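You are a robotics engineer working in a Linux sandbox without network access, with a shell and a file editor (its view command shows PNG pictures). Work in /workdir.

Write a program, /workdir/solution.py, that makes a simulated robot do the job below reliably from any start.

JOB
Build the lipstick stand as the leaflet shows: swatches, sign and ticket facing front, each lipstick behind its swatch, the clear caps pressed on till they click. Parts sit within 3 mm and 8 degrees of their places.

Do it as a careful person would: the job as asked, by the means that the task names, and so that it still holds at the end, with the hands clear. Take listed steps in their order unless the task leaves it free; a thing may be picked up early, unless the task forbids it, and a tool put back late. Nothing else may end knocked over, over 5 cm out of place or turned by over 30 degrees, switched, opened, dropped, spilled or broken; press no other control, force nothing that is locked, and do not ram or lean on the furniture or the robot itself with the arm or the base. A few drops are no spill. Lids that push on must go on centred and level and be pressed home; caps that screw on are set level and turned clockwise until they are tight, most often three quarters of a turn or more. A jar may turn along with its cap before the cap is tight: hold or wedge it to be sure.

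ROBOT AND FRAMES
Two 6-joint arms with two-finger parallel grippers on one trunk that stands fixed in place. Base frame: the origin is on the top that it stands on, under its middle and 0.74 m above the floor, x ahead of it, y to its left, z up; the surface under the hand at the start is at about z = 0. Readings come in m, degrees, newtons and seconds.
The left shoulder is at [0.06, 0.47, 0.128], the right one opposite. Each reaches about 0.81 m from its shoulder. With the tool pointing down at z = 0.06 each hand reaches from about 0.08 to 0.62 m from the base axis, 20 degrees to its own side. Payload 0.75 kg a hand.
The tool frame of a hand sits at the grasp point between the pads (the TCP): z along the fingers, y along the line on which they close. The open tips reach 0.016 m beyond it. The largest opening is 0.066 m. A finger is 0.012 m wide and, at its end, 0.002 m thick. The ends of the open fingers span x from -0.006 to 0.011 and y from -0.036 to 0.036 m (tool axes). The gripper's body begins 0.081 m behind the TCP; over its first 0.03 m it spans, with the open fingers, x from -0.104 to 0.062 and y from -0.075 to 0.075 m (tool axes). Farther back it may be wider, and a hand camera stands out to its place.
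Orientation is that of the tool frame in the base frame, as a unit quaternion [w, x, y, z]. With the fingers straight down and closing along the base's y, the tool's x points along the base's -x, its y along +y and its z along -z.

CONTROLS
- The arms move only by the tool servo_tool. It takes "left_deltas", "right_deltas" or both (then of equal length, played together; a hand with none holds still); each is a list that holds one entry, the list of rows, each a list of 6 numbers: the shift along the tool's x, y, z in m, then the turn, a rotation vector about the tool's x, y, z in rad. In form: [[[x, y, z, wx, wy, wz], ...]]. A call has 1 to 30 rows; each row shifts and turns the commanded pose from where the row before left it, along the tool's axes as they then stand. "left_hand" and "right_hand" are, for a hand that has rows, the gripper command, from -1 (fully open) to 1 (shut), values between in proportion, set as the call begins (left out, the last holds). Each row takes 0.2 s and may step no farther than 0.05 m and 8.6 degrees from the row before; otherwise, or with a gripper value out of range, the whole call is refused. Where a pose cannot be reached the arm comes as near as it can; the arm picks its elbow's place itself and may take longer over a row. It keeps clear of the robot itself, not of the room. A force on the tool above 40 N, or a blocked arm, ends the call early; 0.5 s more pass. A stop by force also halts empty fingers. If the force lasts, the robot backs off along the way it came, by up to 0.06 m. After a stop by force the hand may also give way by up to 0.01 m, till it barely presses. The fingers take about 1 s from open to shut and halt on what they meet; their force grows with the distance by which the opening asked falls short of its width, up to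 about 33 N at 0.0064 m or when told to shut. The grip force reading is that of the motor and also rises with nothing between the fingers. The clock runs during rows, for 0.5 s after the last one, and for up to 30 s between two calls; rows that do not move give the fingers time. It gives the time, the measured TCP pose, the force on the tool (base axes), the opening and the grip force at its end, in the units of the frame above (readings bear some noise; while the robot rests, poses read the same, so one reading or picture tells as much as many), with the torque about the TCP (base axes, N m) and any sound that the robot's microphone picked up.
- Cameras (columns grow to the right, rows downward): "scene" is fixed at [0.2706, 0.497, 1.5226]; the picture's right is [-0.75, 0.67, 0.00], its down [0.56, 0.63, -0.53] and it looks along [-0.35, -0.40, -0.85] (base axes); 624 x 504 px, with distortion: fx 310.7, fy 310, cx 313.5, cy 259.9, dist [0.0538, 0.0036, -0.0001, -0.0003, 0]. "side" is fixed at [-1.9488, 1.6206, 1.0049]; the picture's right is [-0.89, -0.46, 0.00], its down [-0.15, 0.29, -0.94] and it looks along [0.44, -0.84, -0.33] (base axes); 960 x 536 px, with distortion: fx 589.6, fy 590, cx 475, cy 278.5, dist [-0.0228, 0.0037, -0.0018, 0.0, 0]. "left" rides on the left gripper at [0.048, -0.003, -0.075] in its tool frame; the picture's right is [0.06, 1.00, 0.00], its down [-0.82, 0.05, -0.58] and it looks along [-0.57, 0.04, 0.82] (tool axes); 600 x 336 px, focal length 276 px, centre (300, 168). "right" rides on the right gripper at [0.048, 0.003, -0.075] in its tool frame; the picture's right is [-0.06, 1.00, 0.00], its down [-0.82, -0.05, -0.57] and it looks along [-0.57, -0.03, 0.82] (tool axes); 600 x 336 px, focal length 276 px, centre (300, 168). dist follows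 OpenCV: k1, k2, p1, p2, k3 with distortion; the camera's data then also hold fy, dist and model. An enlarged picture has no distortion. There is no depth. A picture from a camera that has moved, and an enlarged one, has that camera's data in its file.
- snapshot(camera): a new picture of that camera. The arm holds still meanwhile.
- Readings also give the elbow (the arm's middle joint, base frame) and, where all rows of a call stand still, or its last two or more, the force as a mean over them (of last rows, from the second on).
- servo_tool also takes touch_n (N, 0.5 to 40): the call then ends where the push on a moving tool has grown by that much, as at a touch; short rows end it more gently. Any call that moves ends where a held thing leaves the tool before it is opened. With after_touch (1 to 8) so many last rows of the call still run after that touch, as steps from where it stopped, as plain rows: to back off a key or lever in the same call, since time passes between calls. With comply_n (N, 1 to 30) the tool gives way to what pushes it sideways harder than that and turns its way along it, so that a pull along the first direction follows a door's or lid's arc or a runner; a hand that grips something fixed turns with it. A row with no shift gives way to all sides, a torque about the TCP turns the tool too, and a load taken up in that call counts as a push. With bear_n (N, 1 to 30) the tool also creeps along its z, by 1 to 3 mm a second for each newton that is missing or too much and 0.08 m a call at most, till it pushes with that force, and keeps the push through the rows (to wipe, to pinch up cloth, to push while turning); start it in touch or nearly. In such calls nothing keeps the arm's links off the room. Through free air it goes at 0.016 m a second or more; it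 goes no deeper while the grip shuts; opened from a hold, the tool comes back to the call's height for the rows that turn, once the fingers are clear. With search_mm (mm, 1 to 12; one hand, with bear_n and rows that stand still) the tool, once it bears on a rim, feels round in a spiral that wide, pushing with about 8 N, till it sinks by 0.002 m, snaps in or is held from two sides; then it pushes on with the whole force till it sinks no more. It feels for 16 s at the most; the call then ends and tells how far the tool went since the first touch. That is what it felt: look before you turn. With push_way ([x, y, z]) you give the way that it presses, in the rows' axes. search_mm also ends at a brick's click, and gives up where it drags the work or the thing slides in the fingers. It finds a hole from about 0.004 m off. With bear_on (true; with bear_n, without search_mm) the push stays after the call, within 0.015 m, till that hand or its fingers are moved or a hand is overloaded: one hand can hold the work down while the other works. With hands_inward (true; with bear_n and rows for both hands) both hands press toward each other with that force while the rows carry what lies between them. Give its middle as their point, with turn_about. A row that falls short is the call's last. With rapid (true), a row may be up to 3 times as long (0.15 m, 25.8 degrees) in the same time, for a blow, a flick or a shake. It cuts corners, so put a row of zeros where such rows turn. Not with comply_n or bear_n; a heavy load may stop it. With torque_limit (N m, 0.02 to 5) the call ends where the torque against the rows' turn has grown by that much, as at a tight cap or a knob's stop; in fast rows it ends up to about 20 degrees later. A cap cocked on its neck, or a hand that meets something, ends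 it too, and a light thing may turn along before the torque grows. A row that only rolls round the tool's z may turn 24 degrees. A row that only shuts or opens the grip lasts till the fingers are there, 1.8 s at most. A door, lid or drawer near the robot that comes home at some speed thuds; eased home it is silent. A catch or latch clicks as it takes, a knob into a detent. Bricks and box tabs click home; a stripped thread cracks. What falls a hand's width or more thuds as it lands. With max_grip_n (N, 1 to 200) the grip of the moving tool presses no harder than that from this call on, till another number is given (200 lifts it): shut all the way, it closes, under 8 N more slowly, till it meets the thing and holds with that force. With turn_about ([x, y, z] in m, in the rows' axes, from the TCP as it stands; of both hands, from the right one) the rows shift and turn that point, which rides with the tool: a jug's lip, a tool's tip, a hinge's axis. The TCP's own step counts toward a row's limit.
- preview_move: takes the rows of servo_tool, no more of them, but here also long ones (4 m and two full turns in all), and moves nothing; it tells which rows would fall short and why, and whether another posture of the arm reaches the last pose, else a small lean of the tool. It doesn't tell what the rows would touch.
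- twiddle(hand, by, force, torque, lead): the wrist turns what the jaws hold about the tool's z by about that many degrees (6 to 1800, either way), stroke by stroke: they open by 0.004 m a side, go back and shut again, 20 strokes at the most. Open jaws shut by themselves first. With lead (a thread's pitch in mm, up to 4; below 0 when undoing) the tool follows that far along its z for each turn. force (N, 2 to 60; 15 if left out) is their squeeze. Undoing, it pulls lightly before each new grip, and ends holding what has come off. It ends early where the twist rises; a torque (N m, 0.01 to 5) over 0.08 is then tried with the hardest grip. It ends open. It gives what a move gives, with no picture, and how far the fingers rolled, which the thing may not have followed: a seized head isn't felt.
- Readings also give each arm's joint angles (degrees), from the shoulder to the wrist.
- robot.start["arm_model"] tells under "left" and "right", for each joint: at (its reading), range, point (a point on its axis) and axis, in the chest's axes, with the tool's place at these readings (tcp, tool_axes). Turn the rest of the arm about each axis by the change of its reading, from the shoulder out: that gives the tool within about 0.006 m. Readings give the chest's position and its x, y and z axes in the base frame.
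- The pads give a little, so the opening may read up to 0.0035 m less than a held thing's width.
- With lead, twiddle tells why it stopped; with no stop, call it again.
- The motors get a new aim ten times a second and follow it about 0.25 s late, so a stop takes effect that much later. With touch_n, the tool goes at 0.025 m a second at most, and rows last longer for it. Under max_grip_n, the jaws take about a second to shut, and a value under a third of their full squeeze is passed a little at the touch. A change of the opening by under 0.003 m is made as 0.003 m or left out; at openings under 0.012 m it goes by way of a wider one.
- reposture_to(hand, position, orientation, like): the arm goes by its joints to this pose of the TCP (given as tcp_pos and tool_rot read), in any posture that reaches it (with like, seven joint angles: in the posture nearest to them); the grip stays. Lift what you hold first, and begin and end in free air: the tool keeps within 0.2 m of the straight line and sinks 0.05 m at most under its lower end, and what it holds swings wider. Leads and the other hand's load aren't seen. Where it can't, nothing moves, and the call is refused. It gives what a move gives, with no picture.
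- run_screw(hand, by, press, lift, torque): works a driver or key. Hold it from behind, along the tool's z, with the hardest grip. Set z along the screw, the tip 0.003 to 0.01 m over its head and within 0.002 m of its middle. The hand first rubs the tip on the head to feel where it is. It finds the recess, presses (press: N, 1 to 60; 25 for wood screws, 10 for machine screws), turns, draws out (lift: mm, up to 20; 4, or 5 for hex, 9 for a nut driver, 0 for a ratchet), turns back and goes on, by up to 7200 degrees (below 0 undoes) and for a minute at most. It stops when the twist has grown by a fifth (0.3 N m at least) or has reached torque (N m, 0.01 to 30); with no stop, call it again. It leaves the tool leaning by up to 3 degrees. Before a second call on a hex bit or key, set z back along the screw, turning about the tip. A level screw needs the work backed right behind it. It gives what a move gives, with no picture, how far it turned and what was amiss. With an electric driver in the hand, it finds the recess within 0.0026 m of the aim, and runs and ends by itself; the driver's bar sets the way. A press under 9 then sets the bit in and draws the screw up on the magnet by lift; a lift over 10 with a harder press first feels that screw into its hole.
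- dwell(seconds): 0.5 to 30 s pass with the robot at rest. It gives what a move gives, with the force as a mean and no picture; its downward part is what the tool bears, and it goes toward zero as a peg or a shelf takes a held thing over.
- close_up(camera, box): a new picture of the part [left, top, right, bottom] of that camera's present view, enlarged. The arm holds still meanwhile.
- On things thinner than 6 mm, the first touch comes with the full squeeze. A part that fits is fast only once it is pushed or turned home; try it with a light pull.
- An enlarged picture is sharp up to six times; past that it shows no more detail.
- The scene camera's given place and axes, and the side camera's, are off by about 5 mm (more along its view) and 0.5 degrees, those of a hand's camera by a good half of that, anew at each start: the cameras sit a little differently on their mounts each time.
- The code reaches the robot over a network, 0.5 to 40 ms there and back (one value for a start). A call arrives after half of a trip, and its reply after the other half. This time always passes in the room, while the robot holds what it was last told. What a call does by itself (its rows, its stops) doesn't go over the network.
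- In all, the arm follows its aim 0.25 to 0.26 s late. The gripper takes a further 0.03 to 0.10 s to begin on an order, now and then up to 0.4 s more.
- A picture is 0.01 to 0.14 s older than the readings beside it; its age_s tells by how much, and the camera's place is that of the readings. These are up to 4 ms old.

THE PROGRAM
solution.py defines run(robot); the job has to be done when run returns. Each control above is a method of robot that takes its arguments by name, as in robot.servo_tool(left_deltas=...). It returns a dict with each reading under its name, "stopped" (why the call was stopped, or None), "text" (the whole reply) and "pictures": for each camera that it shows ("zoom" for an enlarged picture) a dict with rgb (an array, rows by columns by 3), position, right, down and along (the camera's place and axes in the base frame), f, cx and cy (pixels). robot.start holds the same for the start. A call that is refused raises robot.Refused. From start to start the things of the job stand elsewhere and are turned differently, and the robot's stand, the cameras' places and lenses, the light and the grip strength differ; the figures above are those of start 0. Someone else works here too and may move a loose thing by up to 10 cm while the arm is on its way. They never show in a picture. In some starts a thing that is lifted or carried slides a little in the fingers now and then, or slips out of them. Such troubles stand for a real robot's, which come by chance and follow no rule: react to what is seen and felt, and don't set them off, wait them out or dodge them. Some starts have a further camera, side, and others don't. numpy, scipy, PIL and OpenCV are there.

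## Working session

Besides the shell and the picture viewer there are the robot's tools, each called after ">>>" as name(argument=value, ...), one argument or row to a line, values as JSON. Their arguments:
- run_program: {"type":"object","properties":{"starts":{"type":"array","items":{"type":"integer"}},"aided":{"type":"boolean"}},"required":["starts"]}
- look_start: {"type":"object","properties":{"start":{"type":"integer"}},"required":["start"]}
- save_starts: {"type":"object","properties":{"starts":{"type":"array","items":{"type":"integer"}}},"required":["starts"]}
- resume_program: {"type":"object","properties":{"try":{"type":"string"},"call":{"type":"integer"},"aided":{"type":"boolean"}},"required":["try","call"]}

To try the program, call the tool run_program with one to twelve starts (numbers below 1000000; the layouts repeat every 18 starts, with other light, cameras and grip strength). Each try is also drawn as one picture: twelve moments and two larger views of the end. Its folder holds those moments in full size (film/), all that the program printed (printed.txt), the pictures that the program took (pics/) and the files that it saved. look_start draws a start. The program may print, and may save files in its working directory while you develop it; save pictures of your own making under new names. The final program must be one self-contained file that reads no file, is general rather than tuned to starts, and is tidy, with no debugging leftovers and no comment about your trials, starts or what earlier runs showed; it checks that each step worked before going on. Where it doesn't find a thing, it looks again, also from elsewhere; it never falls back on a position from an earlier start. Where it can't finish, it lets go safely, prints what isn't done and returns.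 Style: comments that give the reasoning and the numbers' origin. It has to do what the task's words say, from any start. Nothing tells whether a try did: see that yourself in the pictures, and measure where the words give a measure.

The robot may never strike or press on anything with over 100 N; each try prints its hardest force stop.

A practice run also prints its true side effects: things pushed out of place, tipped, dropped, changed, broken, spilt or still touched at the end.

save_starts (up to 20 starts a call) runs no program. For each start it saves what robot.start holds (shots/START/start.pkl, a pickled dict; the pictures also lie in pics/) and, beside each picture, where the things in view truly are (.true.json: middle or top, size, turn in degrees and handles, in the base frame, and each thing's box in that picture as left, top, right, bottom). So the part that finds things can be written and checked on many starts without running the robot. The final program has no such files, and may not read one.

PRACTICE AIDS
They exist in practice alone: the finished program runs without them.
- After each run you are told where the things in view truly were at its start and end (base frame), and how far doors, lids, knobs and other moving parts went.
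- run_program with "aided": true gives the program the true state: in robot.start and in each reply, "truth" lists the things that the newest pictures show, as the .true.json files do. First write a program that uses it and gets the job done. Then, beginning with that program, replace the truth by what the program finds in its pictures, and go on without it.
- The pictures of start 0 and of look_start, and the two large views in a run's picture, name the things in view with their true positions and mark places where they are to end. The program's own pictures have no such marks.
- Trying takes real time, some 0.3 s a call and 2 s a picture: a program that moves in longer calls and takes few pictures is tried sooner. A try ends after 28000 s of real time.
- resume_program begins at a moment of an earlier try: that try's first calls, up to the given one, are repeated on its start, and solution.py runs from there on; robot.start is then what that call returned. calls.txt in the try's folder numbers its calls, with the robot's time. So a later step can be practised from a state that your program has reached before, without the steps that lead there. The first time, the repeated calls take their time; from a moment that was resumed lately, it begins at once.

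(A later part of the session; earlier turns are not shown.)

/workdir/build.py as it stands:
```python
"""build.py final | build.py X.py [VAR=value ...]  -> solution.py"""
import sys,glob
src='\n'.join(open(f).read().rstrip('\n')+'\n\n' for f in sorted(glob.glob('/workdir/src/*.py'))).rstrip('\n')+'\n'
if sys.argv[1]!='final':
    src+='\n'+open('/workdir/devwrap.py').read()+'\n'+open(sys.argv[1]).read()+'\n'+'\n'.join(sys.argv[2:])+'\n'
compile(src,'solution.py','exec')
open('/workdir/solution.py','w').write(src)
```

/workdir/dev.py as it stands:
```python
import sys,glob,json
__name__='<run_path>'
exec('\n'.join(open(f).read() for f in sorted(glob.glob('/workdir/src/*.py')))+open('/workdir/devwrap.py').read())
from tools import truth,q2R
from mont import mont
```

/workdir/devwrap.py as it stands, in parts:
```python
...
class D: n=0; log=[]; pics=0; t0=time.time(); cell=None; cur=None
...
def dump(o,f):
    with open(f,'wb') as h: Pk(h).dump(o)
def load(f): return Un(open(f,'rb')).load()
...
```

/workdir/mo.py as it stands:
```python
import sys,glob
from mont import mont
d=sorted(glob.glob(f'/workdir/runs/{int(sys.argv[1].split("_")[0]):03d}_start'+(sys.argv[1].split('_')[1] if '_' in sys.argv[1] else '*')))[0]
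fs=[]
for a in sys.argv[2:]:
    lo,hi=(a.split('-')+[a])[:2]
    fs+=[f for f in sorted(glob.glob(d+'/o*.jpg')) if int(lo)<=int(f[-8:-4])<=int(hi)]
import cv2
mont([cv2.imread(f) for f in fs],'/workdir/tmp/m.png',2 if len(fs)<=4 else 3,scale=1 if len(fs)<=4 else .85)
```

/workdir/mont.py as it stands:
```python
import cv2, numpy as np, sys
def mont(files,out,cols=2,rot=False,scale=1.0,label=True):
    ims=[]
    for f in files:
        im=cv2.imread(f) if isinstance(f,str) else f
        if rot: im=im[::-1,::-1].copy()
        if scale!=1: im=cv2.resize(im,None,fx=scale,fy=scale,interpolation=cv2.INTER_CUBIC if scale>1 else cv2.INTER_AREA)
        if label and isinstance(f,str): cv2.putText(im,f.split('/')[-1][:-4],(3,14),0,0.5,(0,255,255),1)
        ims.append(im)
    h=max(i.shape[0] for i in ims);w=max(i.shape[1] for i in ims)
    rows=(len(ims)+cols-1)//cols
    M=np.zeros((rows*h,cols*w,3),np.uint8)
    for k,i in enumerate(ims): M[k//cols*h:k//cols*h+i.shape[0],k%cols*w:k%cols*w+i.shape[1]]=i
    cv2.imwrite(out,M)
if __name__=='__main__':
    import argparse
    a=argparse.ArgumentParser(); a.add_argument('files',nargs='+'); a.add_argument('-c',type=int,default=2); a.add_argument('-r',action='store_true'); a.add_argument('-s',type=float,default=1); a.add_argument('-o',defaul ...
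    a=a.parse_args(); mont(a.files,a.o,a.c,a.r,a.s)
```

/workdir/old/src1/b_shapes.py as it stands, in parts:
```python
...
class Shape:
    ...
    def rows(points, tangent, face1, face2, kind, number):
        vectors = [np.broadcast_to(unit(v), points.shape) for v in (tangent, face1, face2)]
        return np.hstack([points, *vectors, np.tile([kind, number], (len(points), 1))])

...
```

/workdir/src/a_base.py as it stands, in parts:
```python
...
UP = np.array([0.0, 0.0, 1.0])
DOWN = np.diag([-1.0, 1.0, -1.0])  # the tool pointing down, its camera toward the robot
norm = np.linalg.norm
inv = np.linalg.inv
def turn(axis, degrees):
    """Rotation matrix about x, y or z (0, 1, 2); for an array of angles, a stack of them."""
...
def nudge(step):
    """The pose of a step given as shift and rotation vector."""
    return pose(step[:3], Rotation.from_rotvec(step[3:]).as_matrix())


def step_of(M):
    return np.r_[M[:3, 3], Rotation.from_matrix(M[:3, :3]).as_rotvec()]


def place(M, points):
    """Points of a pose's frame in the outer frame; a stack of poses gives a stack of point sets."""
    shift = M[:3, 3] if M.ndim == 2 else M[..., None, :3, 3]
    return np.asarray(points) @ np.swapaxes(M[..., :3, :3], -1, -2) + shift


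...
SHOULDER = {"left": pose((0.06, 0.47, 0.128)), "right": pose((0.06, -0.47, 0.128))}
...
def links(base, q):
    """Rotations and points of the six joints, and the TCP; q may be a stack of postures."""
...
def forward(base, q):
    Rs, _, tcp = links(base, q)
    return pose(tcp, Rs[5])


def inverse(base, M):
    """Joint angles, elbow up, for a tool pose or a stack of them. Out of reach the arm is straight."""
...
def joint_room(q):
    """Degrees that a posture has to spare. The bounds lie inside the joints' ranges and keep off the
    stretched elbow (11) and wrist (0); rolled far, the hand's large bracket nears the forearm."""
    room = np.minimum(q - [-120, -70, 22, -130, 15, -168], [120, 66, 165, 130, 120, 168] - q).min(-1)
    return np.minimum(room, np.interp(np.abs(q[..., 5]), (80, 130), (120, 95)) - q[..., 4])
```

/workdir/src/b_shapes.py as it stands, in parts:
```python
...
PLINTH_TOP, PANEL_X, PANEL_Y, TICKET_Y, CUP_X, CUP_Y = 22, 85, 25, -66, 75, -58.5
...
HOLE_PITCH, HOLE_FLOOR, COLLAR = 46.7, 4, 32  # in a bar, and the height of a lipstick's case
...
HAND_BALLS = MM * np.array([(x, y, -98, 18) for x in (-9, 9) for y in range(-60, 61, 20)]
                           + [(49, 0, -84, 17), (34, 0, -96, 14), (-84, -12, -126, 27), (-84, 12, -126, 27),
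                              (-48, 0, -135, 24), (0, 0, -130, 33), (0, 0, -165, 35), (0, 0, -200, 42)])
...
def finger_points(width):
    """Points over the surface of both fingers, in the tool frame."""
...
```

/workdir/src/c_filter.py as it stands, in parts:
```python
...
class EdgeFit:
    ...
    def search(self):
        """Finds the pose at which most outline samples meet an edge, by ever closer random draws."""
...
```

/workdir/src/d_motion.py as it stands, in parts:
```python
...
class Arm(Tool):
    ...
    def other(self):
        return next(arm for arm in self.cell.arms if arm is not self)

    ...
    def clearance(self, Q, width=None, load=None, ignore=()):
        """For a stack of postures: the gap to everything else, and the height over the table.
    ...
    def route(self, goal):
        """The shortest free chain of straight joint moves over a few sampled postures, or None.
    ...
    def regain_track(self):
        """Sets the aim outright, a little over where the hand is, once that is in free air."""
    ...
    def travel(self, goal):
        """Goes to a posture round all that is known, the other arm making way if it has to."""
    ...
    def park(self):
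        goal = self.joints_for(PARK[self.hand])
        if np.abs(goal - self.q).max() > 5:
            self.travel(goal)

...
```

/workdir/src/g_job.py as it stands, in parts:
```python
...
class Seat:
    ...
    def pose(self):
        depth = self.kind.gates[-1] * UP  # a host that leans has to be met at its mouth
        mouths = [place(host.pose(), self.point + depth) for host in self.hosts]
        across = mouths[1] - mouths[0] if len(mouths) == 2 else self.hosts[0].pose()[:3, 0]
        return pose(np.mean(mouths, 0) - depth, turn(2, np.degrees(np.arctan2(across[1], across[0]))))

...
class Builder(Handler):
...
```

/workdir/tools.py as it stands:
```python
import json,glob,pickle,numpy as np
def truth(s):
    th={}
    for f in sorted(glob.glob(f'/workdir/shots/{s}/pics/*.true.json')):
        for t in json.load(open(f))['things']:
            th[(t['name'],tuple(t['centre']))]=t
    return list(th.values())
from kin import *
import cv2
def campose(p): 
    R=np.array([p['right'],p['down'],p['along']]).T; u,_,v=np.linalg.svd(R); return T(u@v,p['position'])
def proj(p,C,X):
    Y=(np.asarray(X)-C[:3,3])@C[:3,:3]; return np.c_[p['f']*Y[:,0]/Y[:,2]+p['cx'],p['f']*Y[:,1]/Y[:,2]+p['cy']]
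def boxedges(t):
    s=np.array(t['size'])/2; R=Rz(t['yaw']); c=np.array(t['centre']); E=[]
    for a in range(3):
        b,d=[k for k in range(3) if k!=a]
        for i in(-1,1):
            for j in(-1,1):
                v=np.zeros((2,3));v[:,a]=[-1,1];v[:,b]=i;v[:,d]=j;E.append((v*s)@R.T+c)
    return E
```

```bash
cd /workdir
cat > x6.py <<'E'
import re
def run(robot):
    D.robot=robot
    c=Builder(robot); L,R=c.arms; rng=np.random.default_rng(1); out=[]
    def rows_to(arm,Q):
        M=arm.command; rows=[]
        for q in Q:
            s=step_of(inv(M)@forward(SHOULDER[arm.hand],q)); rows.append(s.tolist()); M=M@nudge(s)
        return rows
    def prev(arm,Q):
        t=robot.preview_move(**{arm.hand+'_deltas':[rows_to(arm,Q)]})['text']
        m=re.search(r'\(row (\d+): ([^;]*);',t)
        return (int(m.group(1))-1,m.group(2)) if m else (None,t)
    def probe(arm,goal):
        Q=np.linspace(arm.q,goal,15)[1:]; k,why=prev(arm,Q)
        if k is None: out.append((arm.hand,arm.other.q,goal,'free')); return
        if k==0: return
        Q=np.vstack([Q[:k],np.linspace(Q[k-1],Q[k],13)[1:]]); k,why=prev(arm,Q)
        if k is not None: out.append((arm.hand,arm.other.q,Q[k],why))
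    def sample(arm,lo,hi,tilt=70):
        while 1:
            M=pose(rng.uniform(lo,hi),turn(2,rng.uniform(-180,180))@turn(1,rng.uniform(-tilt,tilt))@turn(2,rng.uniform(-180,180))@DOWN)
            q=inverse(SHOULDER[arm.hand],M)
            if joint_room(q)>0: return q
    for a in c.arms: a.regain_track()
    for a in c.arms: a.park()
    for k in range(500): probe(R,sample(R,(0,-.52,.02),(.25,-.02,.15)))
    for k in range(200): probe(L,sample(L,(0,-.05,.02),(.25,.45,.15)))
    for a,b in ((R,L),(L,R)):
        for n in range(6):
            while 1:
                q=sample(a,(.2,-.1,.2),(.4,.1,.28),45)
                g,h=a.clearance(q[None])
                if g>.03 and h>.17 and a.route(q) is not None: break
            a.travel(q); p=a.pose()[:3,3]
            for k in range(70): probe(b,sample(b,p-[.12,.12,.1],p+[.12,.12,.1]))
        a.park()
    pickle.dump(out,open('probe.pkl','wb'))
    import collections; print(collections.Counter(o[3] for o in out))
E
python build.py x6.py
```

```text
(no output)
```

>>> run_program(
  starts=[11],
  aided=true,
)

```text
start 11: the program ran to its end; ended at 118 s after 1971 calls; force stops 0; side effects: none; picture: runs/022_start11/film.png
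truly, at the start (base frame, m): lipstick stand plinth middle [0.305, -0.012, 0.011], turned -95.0 degrees; stepped side panel middle [0.341, 0.21, 0.066], turned -90.0 degrees; stepped side panel middle [0.341, 0.15, 0.066], turned -90.0 degrees; pale swatch bar middle [0.339, -0.345, 0.008], turned -104.0 degrees; dark swatch bar middle [0.429, -0.364, 0.008], turned -94.0 degrees; header sign middle [0.453, 0.23, 0.047], turned -90.0 degrees; price ticket middle [0.336, 0.29, 0.028], turned -90.0 degrees; white swab cup middle [0.138, 0.133, 0.021], turned -85.0 degrees; grey swab cup middle [0.133, 0.239, 0.021], turned -101.0 degrees; beige lipstick middle [0.143, -0.265, 0.034], turned -67.0 degrees; pink lipstick middle [0.333, -0.208, 0.034], turned -99.0 degrees; orange lipstick middle [0.252, -0.443, 0.034], turned -99.0 degrees; red lipstick middle [0.275, -0.194, 0.034], turned -118.0 degrees; purple lipstick middle [0.169, -0.376, 0.034], turned -72.0 degrees; brown lipstick middle [0.27, -0.293, 0.034], turned -92.0 degrees; eye brush middle [0.266, 0.492, 0.013], turned -90.0 degrees
truly, at the end (base frame, m): lipstick stand plinth middle [0.305, -0.012, 0.011], turned -95.0 degrees; stepped side panel middle [0.341, 0.21, 0.066], turned -90.0 degrees; stepped side panel middle [0.341, 0.15, 0.066], turned -90.0 degrees; pale swatch bar middle [0.339, -0.345, 0.008], turned -104.0 degrees; dark swatch bar middle [0.429, -0.364, 0.008], turned -94.0 degrees; header sign middle [0.453, 0.23, 0.047], turned -90.0 degrees; price ticket middle [0.336, 0.29, 0.028], turned -90.0 degrees; white swab cup middle [0.138, 0.133, 0.021], turned -85.0 degrees; grey swab cup middle [0.133, 0.239, 0.021], turned -101.0 degrees; beige lipstick middle [0.143, -0.265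, 0.034], turned -67.0 degrees; pink lipstick middle [0.333, -0.208, 0.034], turned -99.0 degrees; orange lipstick middle [0.252, -0.443, 0.034], turned -99.0 degrees; red lipstick middle [0.275, -0.194, 0.034], turned -118.0 degrees; purple lipstick middle [0.169, -0.376, 0.034], turned -72.0 degrees; brown lipstick middle [0.27, -0.293, 0.034], turned -92.0 degrees; sponge applicator middle [0.266, 0.448, 0.013], turned -90.0 degrees
Counter({'free': 1127, 'the arm would meet the other arm': 255, "the arm would meet the robot's body": 73})
```

```bash
cd /workdir && cat > t.py <<'E'
from dev import *
O=pickle.load(open('runs/022_start11/probe.pkl','rb'))
class Rb: start=pickle.load(open('shots/11/start.pkl','rb'))
c=Builder(Rb); c.explored=True; A={a.hand:a for a in c.arms}
for a in c.arms: a.width=.066
res={}
for h,qo,q,why in O:
    a=A[h]; a.other.q=qo
    if 'other' in why or why=='free':
        g=a.clearance(q[None],ignore=[None])[0][0]; res.setdefault('arm '+why,[]).append(g*1000)
    if 'body' in why or why=='free':
        g=a.clearance(q[None],ignore=[a.other])[0][0]; res.setdefault('body '+why,[]).append(g*1000)
for k,v in res.items(): print(k,len(v),np.percentile(v,[0,5,25,50,75,90,95,100]))
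for h,qo,q,why in O:
    if 'body' in why:
        a=A[h]; g=a.clearance(q[None],ignore=[a.other])[0][0]
        if g>0.0: print(h,q.round(0),(forward(SHOULDER[h],q)[:3,3]*1000).round(0),f'{g*1000:.0f}')
E
python t.py
```

```text
arm free 1127 [-49.26 -26.25   3.41  50.    50.    50.    50.    50.  ]
body free 1127 [-171.41  -27.05   29.58   50.     50.     50.     50.     50.  ]
body the arm would meet the robot's body 73 [-147.55 -105.5   -44.64  -31.96  -12.39   21.23   29.02   38.17]
arm the arm would meet the other arm 255 [-57.9  -44.03 -33.86 -26.45 -18.67 -13.79 -10.25  -2.26]
right [  10.  -12.  138.    5.   84. -132.] [ 193. -430.   84.] 31
right [ 16.   3. 147.  46.  68.  91.] [ 171. -300.   37.] 32
right [  3.  -1. 151.  61.  81.  69.] [ 188. -290.   93.] 24
right [ -5.   4. 139.  17.  80. -72.] [ 196. -424.   42.] 25
right [ 71.  -1. 137.  11.  84.  95.] [  70. -329.   62.] 33
right [110.   2. 155. -57.  63. -22.] [ 153. -290.   28.] 23
right [ 44. -13. 150. -38.  72. 143.] [ 232. -466.   67.] 13
right [ 39.   7. 131.  -0. 109. -72.] [ 150. -399.  119.] 11
right [ 71.   4. 137.  -8.  93. -80.] [ 121. -376.   73.] 3
right [   9.  -23.  145.   20.   76. -116.] [ 187. -383.   90.] 15
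left [-80. -24. 149.   6.  63.  37.] [103. 328.  55.] 13
left [-98. -24. 144.   6.  75.  91.] [ 62. 326.  84.] 14
left [-21.  -6. 139. -14.  80.  88.] [179. 373.  65.] 38
left [-64.  -2. 137.  11.  95. 145.] [143. 386.  91.] 28
```

```bash
cd /workdir && cat > t.py <<'E'
from dev import *
O=pickle.load(open('runs/022_start11/probe.pkl','rb'))
c,k,n=load('runs/020_start11/state_0247.pkl'); L,R=c.arms
R.q=np.array([60.92,38.24,50.83,-2.47,91.04,-29.45]); R.width=.0374
a=np.array([-84.54,17.42,88.87,49.68,52.7,-102.59]); b=np.array([-87.52,49.52,46.3,58.93,86.12,-119.12])
Q=np.linspace(a,b,9); print(L.clearance(Q,ignore=[None,*c.parts])[0]*1000,L.clearance(Q)[0]*1000, Q[3], L.errors,R.errors)
print(place(L.pose(Q),[[0,0,0]])[:,0]*1000, R.pose()[:3,3]*1000)
# hand against own shoulder / upper arm
def feats(h,q):
    Rs,P,tcp=links(SHOULDER[h],q); M=pose(tcp,Rs[5])
    pts=place(M,np.vstack([finger_points(.066),HAND_BALLS[:,:3]])); r=np.r_[np.zeros(len(pts)-len(HAND_BALLS)),HAND_BALLS[:,3]]
    loc=place(inv(pose(P[1],Rs[1])),pts); z=np.clip(loc[:,2],0,.3)
    d=norm(loc-np.outer(z,UP),axis=1)-r; k=d.argmin()
    base=norm((pts-P[1])[:,:2],axis=1)-r; kb=base.argmin()
    return d[k]*1000,loc[k,2]*1000,k-(len(pts)-len(HAND_BALLS)),base[kb]*1000,pts[kb,2]*1000
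F=[(why,*feats(h,q)) for h,qo,q,why in O if 'other' not in why and abs(forward(SHOULDER[h],q)[1,3])>.2]
print('blocked'); print(np.array(sorted([f[1:] for f in F if 'body' in f[0]],key=lambda f:-f[0]))[:22].round(0))
print('free'); print(np.array(sorted([f[1:] for f in F if 'free' in f[0]],key=lambda f:f[0]))[:12].round(0))
E
python t.py
```

```text
[26.99 24.38 23.29 24.66 28.06 30.79 32.37 36.2  42.29] [26.99 24.38 23.29 24.66 28.06 30.79 32.37 35.18 30.56] [ -85.66   29.46   72.91   53.15   65.23 -108.79] [-0.68 -0.25 -0.14  1.55 -2.28  1.42  0.01 -0.   -0.    0.   -0.01  0.  ] [-1.25  0.2   0.06  3.2   0.17  5.08 -0.01 -0.02 -0.02 -0.03 -0.02 -0.  ]
[[ 220.14  -48.    186.37]
 [ 226.52  -59.56  184.35]
 [ 232.13  -69.87  181.59]
 [ 236.9   -78.82  178.08]
 [ 240.8   -86.35  173.83]
 [ 243.79  -92.39  168.84]
 [ 245.82  -96.88  163.13]
 [ 246.88  -99.77  156.69]
 [ 246.94 -101.03  149.55]] [327.29 -11.87 134.13]
blocked
[[ 120.  -22. -105.  116.   55.]
 [ 120.  -40.  -47.  114.   70.]
 [ 117.  -28.  -25.  115.   96.]
 [ 115.  -31.  -80.  108.   64.]
 [ 114.  -25.   16.  111.   97.]
 [ 114.  -32.  -47.  108.   73.]
 [ 109.  -40.   16.  103.   90.]
 [ 108.  -38. -127.  106.   83.]
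 [ 108.    8.   13.   92.  191.]
 [ 107.  -32.   13.  102.   79.]
 [ 103.  -55.   -9.  101.  101.]
 [ 100.  -45.  -31.   91.  193.]
 [  93.   -8.    0.   92.  144.]
 [  88.  -34. -105.   87.  145.]
 [  87.  -26. -127.   83.   88.]
 [  87.  -33. -159.   78.   90.]
 [  83.   28. -153.   86.  146.]
 [  83.  -35.  -97.   82.  138.]
 [  82.   53.   17.   69.  201.]
 [  79.  -39.  -97.   59.  202.]
 [  77.  -18.    6.   69.  166.]
 [  77.  -32.  -95.   53.  192.]]
free
[[  42.  -12.  -31.   17.  212.]
 [  47.  -26.  -47.   24.  233.]
 [  49.    5.   17.   40.  164.]
 [  53.  -23. -111.   27.  246.]
 [  55.  -28.  -27.   14.  216.]
 [  56.  -33.  -17.    8.  324.]
 [  57.  -19.    6.   23.  299.]
 [  58.    4.   14.   36.  181.]
 [  58.  -37. -138.    7.  227.]
 [  58.   11.   16.   46.  174.]
 [  59.   16.   17.   44.  179.]
 [  60.  -32. -128.    3.  261.]]
```

```bash
cd /workdir && cat > lg.py <<'E'
"""lg.py 20_8 a b [regex]: compact log"""
import sys,re,glob
r,s=sys.argv[1].split('_'); d=f'/workdir/runs/{int(r):03d}_start{s}'
import os
f=d+'/log.txt' if os.path.exists(d+'/log.txt') else d+'/live.txt'
for l in open(f):
    m=re.match(r'\[(\d+) ',l)
    if not m or not int(sys.argv[2])<=int(m.group(1))<=int(sys.argv[3]): continue
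    if len(sys.argv)>4 and not re.search(sys.argv[4],l): continue
    l=re.sub(r'dq \[.*?\] ','',l); l=re.sub(r' \d+s\]','',l)[1:]
    l=re.sub(r'-?\d+\.\d*',lambda m:m.group(0) if 0<float(m.group(0))<=1 and re.search(r'(True|False) $',l[:m.start()]) else f'{float(m.group(0)):.1f}'.replace('-0.0','0').replace('.0',''),l)
    print(re.sub(r'\s+',' ',l).replace('[ ','[').replace(' ]',']')[:150])
E
python lg.py 20_8 125 252 'track|PECK|HOME|error|peck|press|settle|choose'; python mo.py 20_8 135-252
```

```text
126 track right f=276 bar True 0.71 n=410 z=0.5 [0.1 0.1 0 0 0 -0.1] 
126 choose bar [332.3 -257.2 -0.1] right toolz [0 0 -1] toolx [1 0 0] w=38 spin 0 t=0.1 
129 track right f=352 bar True 0.85 n=182 z=0.6 [0.2 0.2 -0.1 0 0 0] 
130 settle right 0 calls [0.2 0.3 0.3 0.2 0.3 0.4] 
131 track right f=276 bar True 0.83 n=185 z=0.4 [0 -0.1 -0.1 0 0 0] 
132 settle right 0 calls [-0.2 0 0.1 -0.2 0.1 0.1] 
139 track right f=276 panel True 0.78 n=32 z=1.6 [0.9 0.9 -0.2 0 0 -0.1] 
139 track right f=276 panel False 0 n=0 z=0 [0 0 0 0 0 0] 
139 track right f=276 bar True 0.73 n=176 z=1.1 [-0.6 -0.3 0.5 0 -0.2 0.1] 
141 track left f=834 panel True 0.93 n=118 z=1.3 [0.2 0.4 0.9 0.1 0 0.3] 
141 track left f=834 bar True 0.83 n=112 z=0.3 [0.1 0 0 0.1 0 0] 
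143 track left f=870 panel True 0.97 n=116 z=0.9 [-0.2 0.2 -0.1 0 0.1 0.1] 
143 track left f=870 bar True 0.81 n=111 z=0.3 [0 0 0 0 0 0] 
145 track left f=630 panel True 0.98 n=83 z=1 [-0.2 0.4 0.2 0 0 0.2] 
145 track left f=630 bar True 0.89 n=72 z=1.9 [3.6 -0.1 1 -0.5 0 0.4] 
151 settle right 3 calls [-0.1 0.5 0.6 -0.3 0.4 0.2] 
152 peck right 3 mm [0.4 1.1 5.1] F [1.3, 3.6, 7.4] w=37.4 
153 peck right 3 mm [0.2 1.2 7.6] F [-5.2, -11.6, 7.3] w=37.4 
154 peck right 1 mm [-0.1 -0.6 -2.1] F [0.2, 2.4, -5.2] w=37.4 
154 PECK False 
165 settle right 10 calls [-0.7 -0.6 -1.4 -0.5 -0.5 -0.9] 
166 peck right 3 mm [0.5 1.1 5] F [-1.7, -5.7, 4.7] w=37.4 
167 peck right 3 mm [0.1 1.5 7.5] F [-4.5, -11.6, 7.1] w=37.4 
168 peck right 1 mm [0.2 0.4 1.3] F [5.3, 13.8, -2] w=37.4 
168 PECK False 
181 settle right 12 calls [0.7 -0.4 -1.1 0.2 -0.6 -0.3] 
182 peck right 3 mm [-0.6 0.9 4.4] F [-3.6, -7.2, 5.1] w=37.4 
183 peck right 3 mm [0.5 -0.1 2] F [-2.7, -6.8, 1.5] w=37.4 
183 PECK True 
185 press 3 mm [0 0 0] F [0.3, -1.5, 10.8] w=37.4 
186 track right f=276 panel True 0.50 n=14 z=0.2 [0.1 0 -0.1 0 0 0] 
186 track right f=276 panel False 0 n=0 z=0 [0 0 0 0 0 0] 
186 track right f=276 bar True 0.80 n=171 z=2 [-1.9 -0.2 0.2 -0.1 -5.8 -0.5] 
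186 seat error bar 3.9 16.5 5.5 
186 HOME False 
186 seat error bar 3.9 16.5 5.5 
189 track right f=276 panel True 0.97 n=32 z=0.8 [-0.1 -1.6 -1.5 -1.3 2.5 0.7] 
189 track right f=276 panel False 0 n=0 z=0 [0 0 0 0 0 0] 
189 track right f=276 bar True 0.78 n=176 z=0.5 [-0.3 0 -0.2 -0.2 0.2 -0.1] 
192 track left f=366 panel True 0.99 n=147 z=2.2 [0.2 1.6 0.8 0.4 -2 -0.7] 
192 track left f=366 bar True 0.81 n=173 z=2.2 [-0.2 -0.6 -0.6 0.2 0.1 0] 
194 track left f=974 panel False 0 n=2 z=0 [0 0 0 0 0 0] 
194 track left f=974 bar True 0.87 n=15 z=1 [1.3 -0.2 -1 0.1 -1.3 0.8] 
196 track left f=865 panel False 0 n=2 z=0 [0 0 0 0 0 0] 
196 track left f=865 bar True 0.74 n=19 z=0.5 [0 0 -0.1 0 0.3 0.6] 
200 settle right 3 calls [-0.4 0.4 0.5 -0.4 0.4 0.1] 
201 peck right 3 mm [-0.5 0.8 3.2] F [-3, -6.8, 3.2] w=37.4 
202 peck right 3 mm [-0.2 0.8 2.7] F [-1.7, -3, 4.9] w=37.4 
202 PECK True 
204 press 3 mm [0 0.1 0] F [3.1, 5.7, 12.1] w=37.4 
205 track right f=276 panel True 0.86 n=22 z=0.7 [-1.1 1.1 1 0.1 -0.9 -1.4] 
205 track right f=276 panel False 0 n=0 z=0 [0 0 0 0 0 0] 
205 track right f=276 bar True 0.82 n=176 z=1.7 [-0.6 0.1 1.1 -0.1 -5.7 -1.3] 
205 seat error bar 3.7 15.5 5.1 
205 HOME False 
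205 seat error bar 3.7 15.5 5.1 
208 track right f=276 panel True 1.00 n=30 z=1.8 [1.7 1 0.1 2 0.4 -2.1] 
208 track right f=276 panel False 0 n=0 z=0 [0 0 0 0 0 0] 
208 track right f=276 bar True 0.78 n=181 z=0.4 [-0.1 0 0 0.2 0 0.1] 
211 track left f=592 panel True 0.94 n=119 z=2 [-0.6 -1.7 0.1 -1.5 0.2 3.5] 
211 track left f=592 bar True 0.86 n=148 z=1 [0.4 0 -1.9 0.1 0.7 -0.6] 
213 track left f=1060 panel False 0 n=6 z=0 [0 0 0 0 0 0] 
213 track left f=1060 bar True 0.96 n=28 z=1 [1 0.1 -0.2 0.1 0.2 -1.3] 
215 track left f=722 panel True 0.96 n=126 z=1.6 [0.1 -0.6 1 0 -0.1 -0.1] 
215 track left f=722 bar True 0.74 n=101 z=1.7 [-0.4 0.4 1.4 1.1 -0.1 -0.3] 
219 settle right 2 calls [-0.2 -0.1 -0.6 -0.1 0 -0.4] 
220 peck right 3 mm [0.2 0.9 3.9] F [-1.6, -5.2, 3.7] w=37.4 
221 peck right 3 mm [0.3 0.5 4.5] F [-1.8, -4.6, 4.2] w=37.4 
222 peck right 1 mm [-0.2 0.6 1.9] F [5, 10.2, -2.8] w=37.4 
222 PECK False 
226 settle right 3 calls [0.4 0 0.4 0.1 -0.2 1.1] 
227 peck right 3 mm [-0.6 0.7 1.6] F [-0.8, -0.2, 2.7] w=37.4 
228 peck right 3 mm [0.3 0 -1.2] F [-3.7, -8.4, -0.9] w=37.4 
228 PECK True 
230 press 3 mm [0.4 -1 -1.2] F [2.6, 4.4, 4.7] w=37.4 
231 track right f=276 panel True 0.95 n=21 z=0.7 [0 -0.3 -0.3 0 0 0] 
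231 track right f=276 panel False 0 n=0 z=0 [0 0 0 0 0 0] 
231 track right f=276 bar True 0.76 n=175 z=3.3 [-0.7 -0.1 1.1 -0.3 0.1 1.3] 
231 seat error bar 1.9 2.9 0.5 
231 HOME False 
231 seat error bar 1.9 2.9 0.5 
234 track right f=276 panel True 0.88 n=25 z=0.3 [0 -0.1 -0.1 0 0 0] 
234 track right f=276 panel False 0 n=0 z=0 [0 0 0 0 0 0] 
234 track right f=276 bar True 0.79 n=179 z=0.4 [-0.2 0 -0.1 -0.1 0.1 0.1] 
236 track left f=1102 panel False 0 n=0 z=0 [0 0 0 0 0 0] 
236 track left f=1102 bar False 0 n=0 z=0 [0 0 0 0 0 0] 
238 track left f=1102 panel False 0 n=0 z=0 [0 0 0 0 0 0] 
238 track left f=1102 bar False 0 n=0 z=0 [0 0 0 0 0 0] 
240 track left f=818 panel True 0.89 n=117 z=2.2 [0.5 1.6 0.5 0.1 -0.1 0.2] 
240 track left f=818 bar True 0.85 n=101 z=1 [-0.4 -0.1 -0.4 0 0.2 0] 
244 settle right 2 calls [0.1 0.3 -0.2 -0.4 0.1 -0.1] 
245 peck right 3 mm [0.3 0.1 -0.6] F [-1.7, -4.1, 0] w=37.4 
245 PECK True 
247 press 3 mm [0 0.2 -0.1] F [1.3, 3.5, 10.7] w=37.4 
248 track right f=276 panel True 0.95 n=20 z=0.6 [-0.1 0.1 0.3 0 0 0] 
248 track right f=276 panel False 0 n=0 z=0 [0 0 0 0 0 0] 
248 track right f=276 bar True 0.82 n=178 z=1.2 [-0.1 0 0 0 -0.1 0.1] 
248 seat error bar 1.2 0.5 0.3 
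248 HOME True 
252 track right f=355 panel True 0.90 n=48 z=0.7 [-0.1 0.5 -0.2 0.4 -0.8 0.1] 
252 track right f=355 panel False 0 n=0 z=0 [0 0 0 0 0 0] 
252 track right f=355 bar True 0.83 n=183 z=1.6 [1.1 -0.1 -0.3 0.1 0.7 0.4] 
252 seat error bar 1.8 1 0.7 
252 choose bar [414.6 -232 0] right toolz [-0.2 0 -1] toolx [1 0 -0.2] w=38 spin 0 t=0 
```

View /workdir/tmp/m.png

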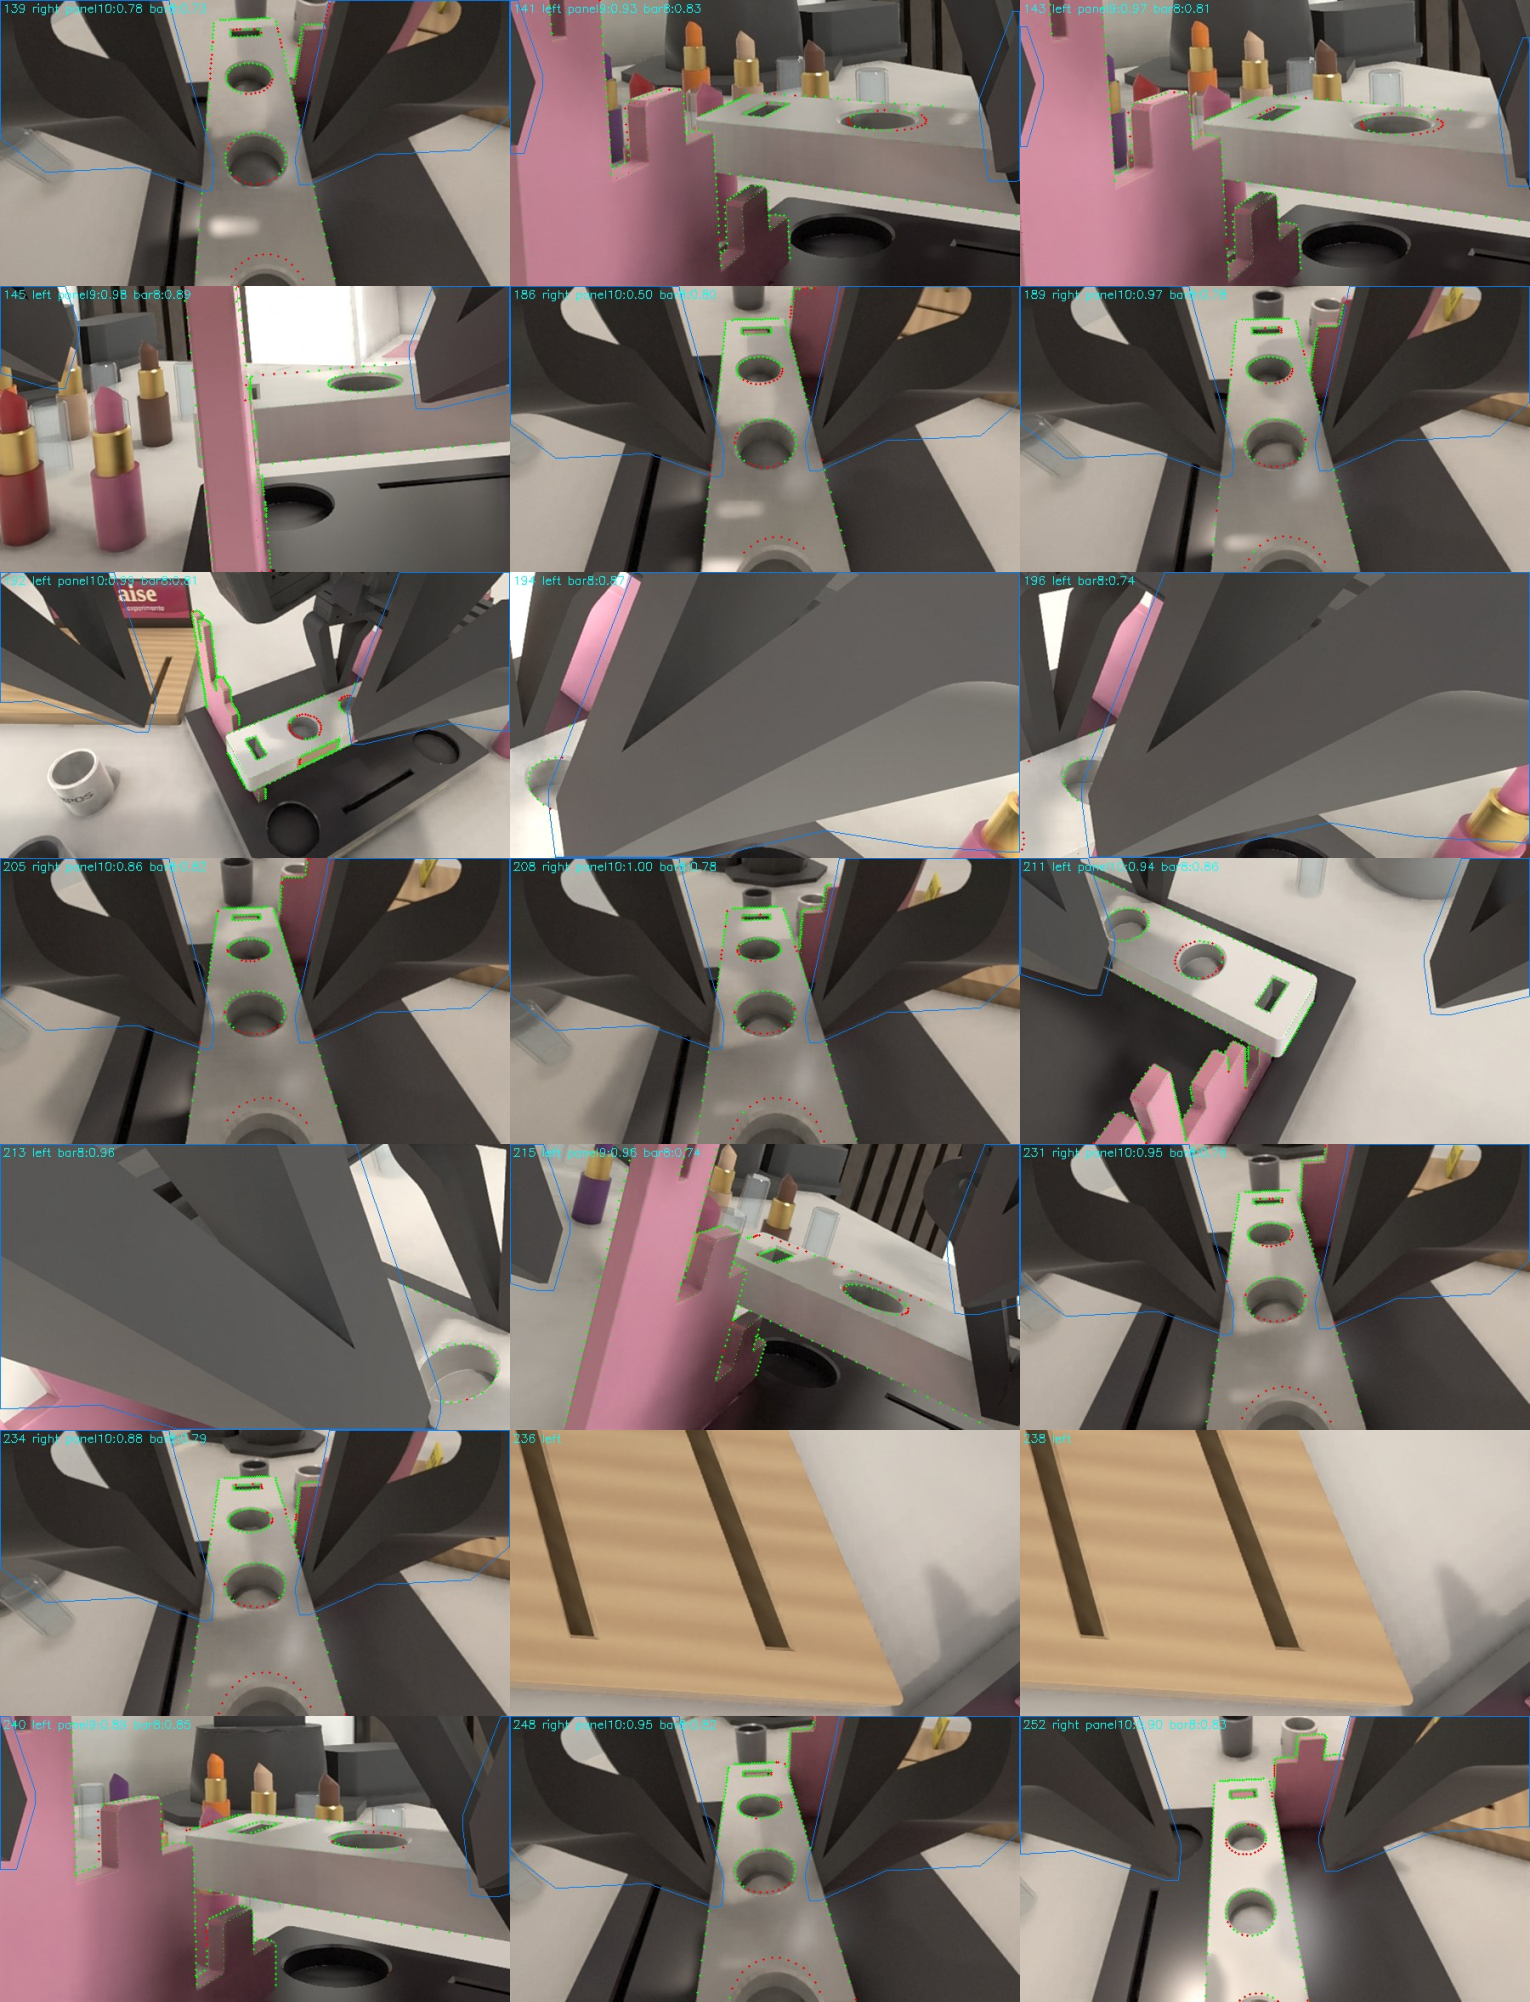

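```bash
cd /workdir && python lg.py 20_9 559 619 'track|PECK|HOME|error|peck|press|settle|choose|slide|SOUND|grip'; echo; python lg.py 20_10 506 547 'track|PECK|HOME|error|peck|press|settle|choose|SOUND'; python mo.py 20_9 559-617
```

```text
559 grip right 39 -> 39.6 0.1 
561 track right f=784 cap True 0.84 n=145 z=1.2 [-0.5 -0.1 -0.3 0 0 -0.1] 
562 slide right 4 mm [-0.1 0.3 0.7] F [1.4, 0.5, 2.8] w=39.6 
562 settle right 0 calls [0 0.3 0.7 0 0.3 0.8] 
563 track right f=666 cap True 0.82 n=146 z=0.8 [-0.1 -0.2 -0.1 0 0 0] 
564 slide right 5 mm [1.3 0.6 0.7] F [1.2, 1.7, 3.9] w=39.6 
566 settle right 2 calls [-0.4 0 -0.1 -0.5 0 0] 
567 grip right 0 -> 19.8 29.1 
568 slide right 6 mm [-0.8 -0.3 0.8] F [0.5, -0.8, -5.8] w=19.8 
571 slide right 1 mm [-0.9 0.7 1.8] F [7.5, 15.4, 4.5] w=19.5 
572 track right f=425 lipstick True 1.00 n=52 z=2.7 [0.7 1.3 1 0.1 0.3 0.1] 
572 track right f=425 cap True 0.92 n=104 z=0.8 [-0.2 0.8 -0.3 0.2 0 0] 
574 track left f=707 lipstick True 0.94 n=47 z=1.1 [1 -0.2 -0.2 0 -0.1 0.1] 
574 track left f=707 cap True 0.90 n=91 z=0.7 [-0.3 0 0.3 0 0.1 -0.1] 
576 track left f=666 lipstick True 1.00 n=44 z=2.3 [1.8 0.1 0.3 0.1 -0.2 0.2] 
576 track left f=666 cap True 0.96 n=82 z=0.4 [0 0 0.1 0.1 -0.1 0] 
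579 slide right 2 mm [-0.3 -0.7 2.1] F [6.2, 15.1, 3.6] w=19.5 
590 settle right 11 calls [-0.2 -0.4 -0.7] 
591 peck right 3 mm [-0.4 -0.9 -2.6] F [-5.7, -10, -3.1] w=19.5 
591 PECK True 
592 slide right 3 mm [1.1 -0.8 1.4] F [7.8, 15.9, 2.4] w=19.5 
595 settle right 3 calls [0.9 -1.7 1.2] 
596 peck right 3 mm [-0.3 -0.9 4.4] F [-2.9, -6.8, 3.3] w=19.5 
597 peck right 3 mm [0 -0.2 6.8] F [-3.9, -5.3, 6.3] w=19.5 
598 peck right 1 mm [-0.4 0.4 1.8] F [4.5, 9.6, -0.9] w=19.5 
598 PECK False 
599 slide right 2 mm [-0.9 -2.2 -1.9] F [0, -1.3, 3.2] w=19.5 
602 settle right 3 calls [-0.9 -0.8 -0.2] 
603 peck right 3 mm [0.3 -0.5 4.4] F [-5.2, -9.1, 2.4] w=19.5 
604 peck right 3 mm [-0.1 -0.5 6.9] F [-1.8, -2.3, 6.3] w=19.5 
605 peck right 1 mm [-0.3 0.1 3.6] F [5.9, 9.4, 0.2] w=19.5 
605 PECK False 
606 slide right 2 mm [0.6 -1.5 -1.9] F [1.9, 3.6, 4.7] w=19.5 
609 settle right 3 calls [-0.3 -0.6 -2.5] 
610 peck right 3 mm [0.3 0.3 3.3] F [-1.8, -0.7, 3.4] w=19.5 
611 peck right 3 mm [-0.4 0.4 -2.2] F [-4.2, -7.7, -1.5] w=19.5 
611 PECK True 
612 slide right 4 mm [0 -0.7 2] F [7.8, 13.8, 2.8] w=19.5 
613 press 4 mm [-0.6 -1.7 -0.9] F [3.8, 9, 12.5] w=19.5 
614 press 8 mm [-0.7 -2.1 -1] F [3.8, 7.9, 14.7] w=19.5 
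615 press 12 mm [-1.6 -3.6 -1.4] F [0.5, 0.7, 16.9] w=19.5 
616 press 16 mm [-1.7 -3.6 -1.4] F [2.4, 4.1, 20.3] w=19.5 
617 SOUND heard: snap 
617 press 20 mm [-1.9 -4.5 -2.5] F [3.8, 6.6, 27.2] w=19.5 
618 press 24 mm [-4 -7.5 -6.7] F [-0.5, 0, 25.8] w=19.5 
619 press 28 mm [-4.7 -8.8 -7] F [-0.8, -1.3, 28.9] w=19.5 

509 track right f=783 cap True 0.85 n=146 z=1.1 [-0.4 -0.3 -0.1 0 0 0] 
510 settle right 0 calls [0.6 0.1 0.6 0.6 0.1 0.7] 
511 track right f=666 cap True 0.82 n=146 z=0.7 [-0.1 -0.1 -0.1 0 0 0] 
512 settle right 0 calls [0.2 0.1 0.6 0.2 0.1 0.7] 
518 track right f=439 lipstick True 1.00 n=44 z=1.1 [0.2 -0.3 0.9 0 -0.1 -0.1] 
518 track right f=439 cap True 0.86 n=103 z=0.9 [-0.1 0.5 -0.2 -0.2 -0.6 0] 
520 track left f=633 lipstick True 0.90 n=40 z=2.7 [1.4 0.1 -0.9 0.1 0.6 0.2] 
520 track left f=633 cap True 0.94 n=79 z=1.3 [0.4 -0.1 0.1 0 0 0.1] 
522 track left f=722 lipstick True 0.96 n=54 z=1.2 [0.8 -0.3 0.1 0 0 0] 
522 track left f=722 cap True 0.88 n=92 z=1 [-0.1 0.1 0.1 0 -0.3 0] 
534 settle right 11 calls [-0.1 0.1 -0.4] 
535 peck right 3 mm [0.2 0.5 1.4] F [-1.6, -4, 0.4] w=19.7 
536 peck right 3 mm [0.2 0.5 0.1] F [-2.2, -5.3, -0.5] w=19.7 
536 PECK True 
539 settle right 2 calls [0 -0.2 0] 
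540 peck right 3 mm [0.1 0.4 2.5] F [-0.8, -1.8, 3.1] w=19.7 
541 peck right 3 mm [0.2 0.3 1.5] F [0.5, 1.6, 3.1] w=19.7 
541 PECK True 
543 press 4 mm [-0.2 -0.4 -0.8] F [1.3, 2.5, 7.1] w=19.7 
544 press 8 mm [-0.5 -0.8 -1.1] F [2.2, 3.7, 12.6] w=19.7 
545 SOUND heard: snap 
545 press 12 mm [-1 -2 -2.1] F [1.8, 5.6, 18] w=19.7 
546 press 16 mm [-1.6 -2.8 -2.3] F [1.3, 2.4, 21.1] w=19.7 
547 press 20 mm [-2.7 -3.9 -2.7] F [0.5, 0.9, 23] w=19.7 
```

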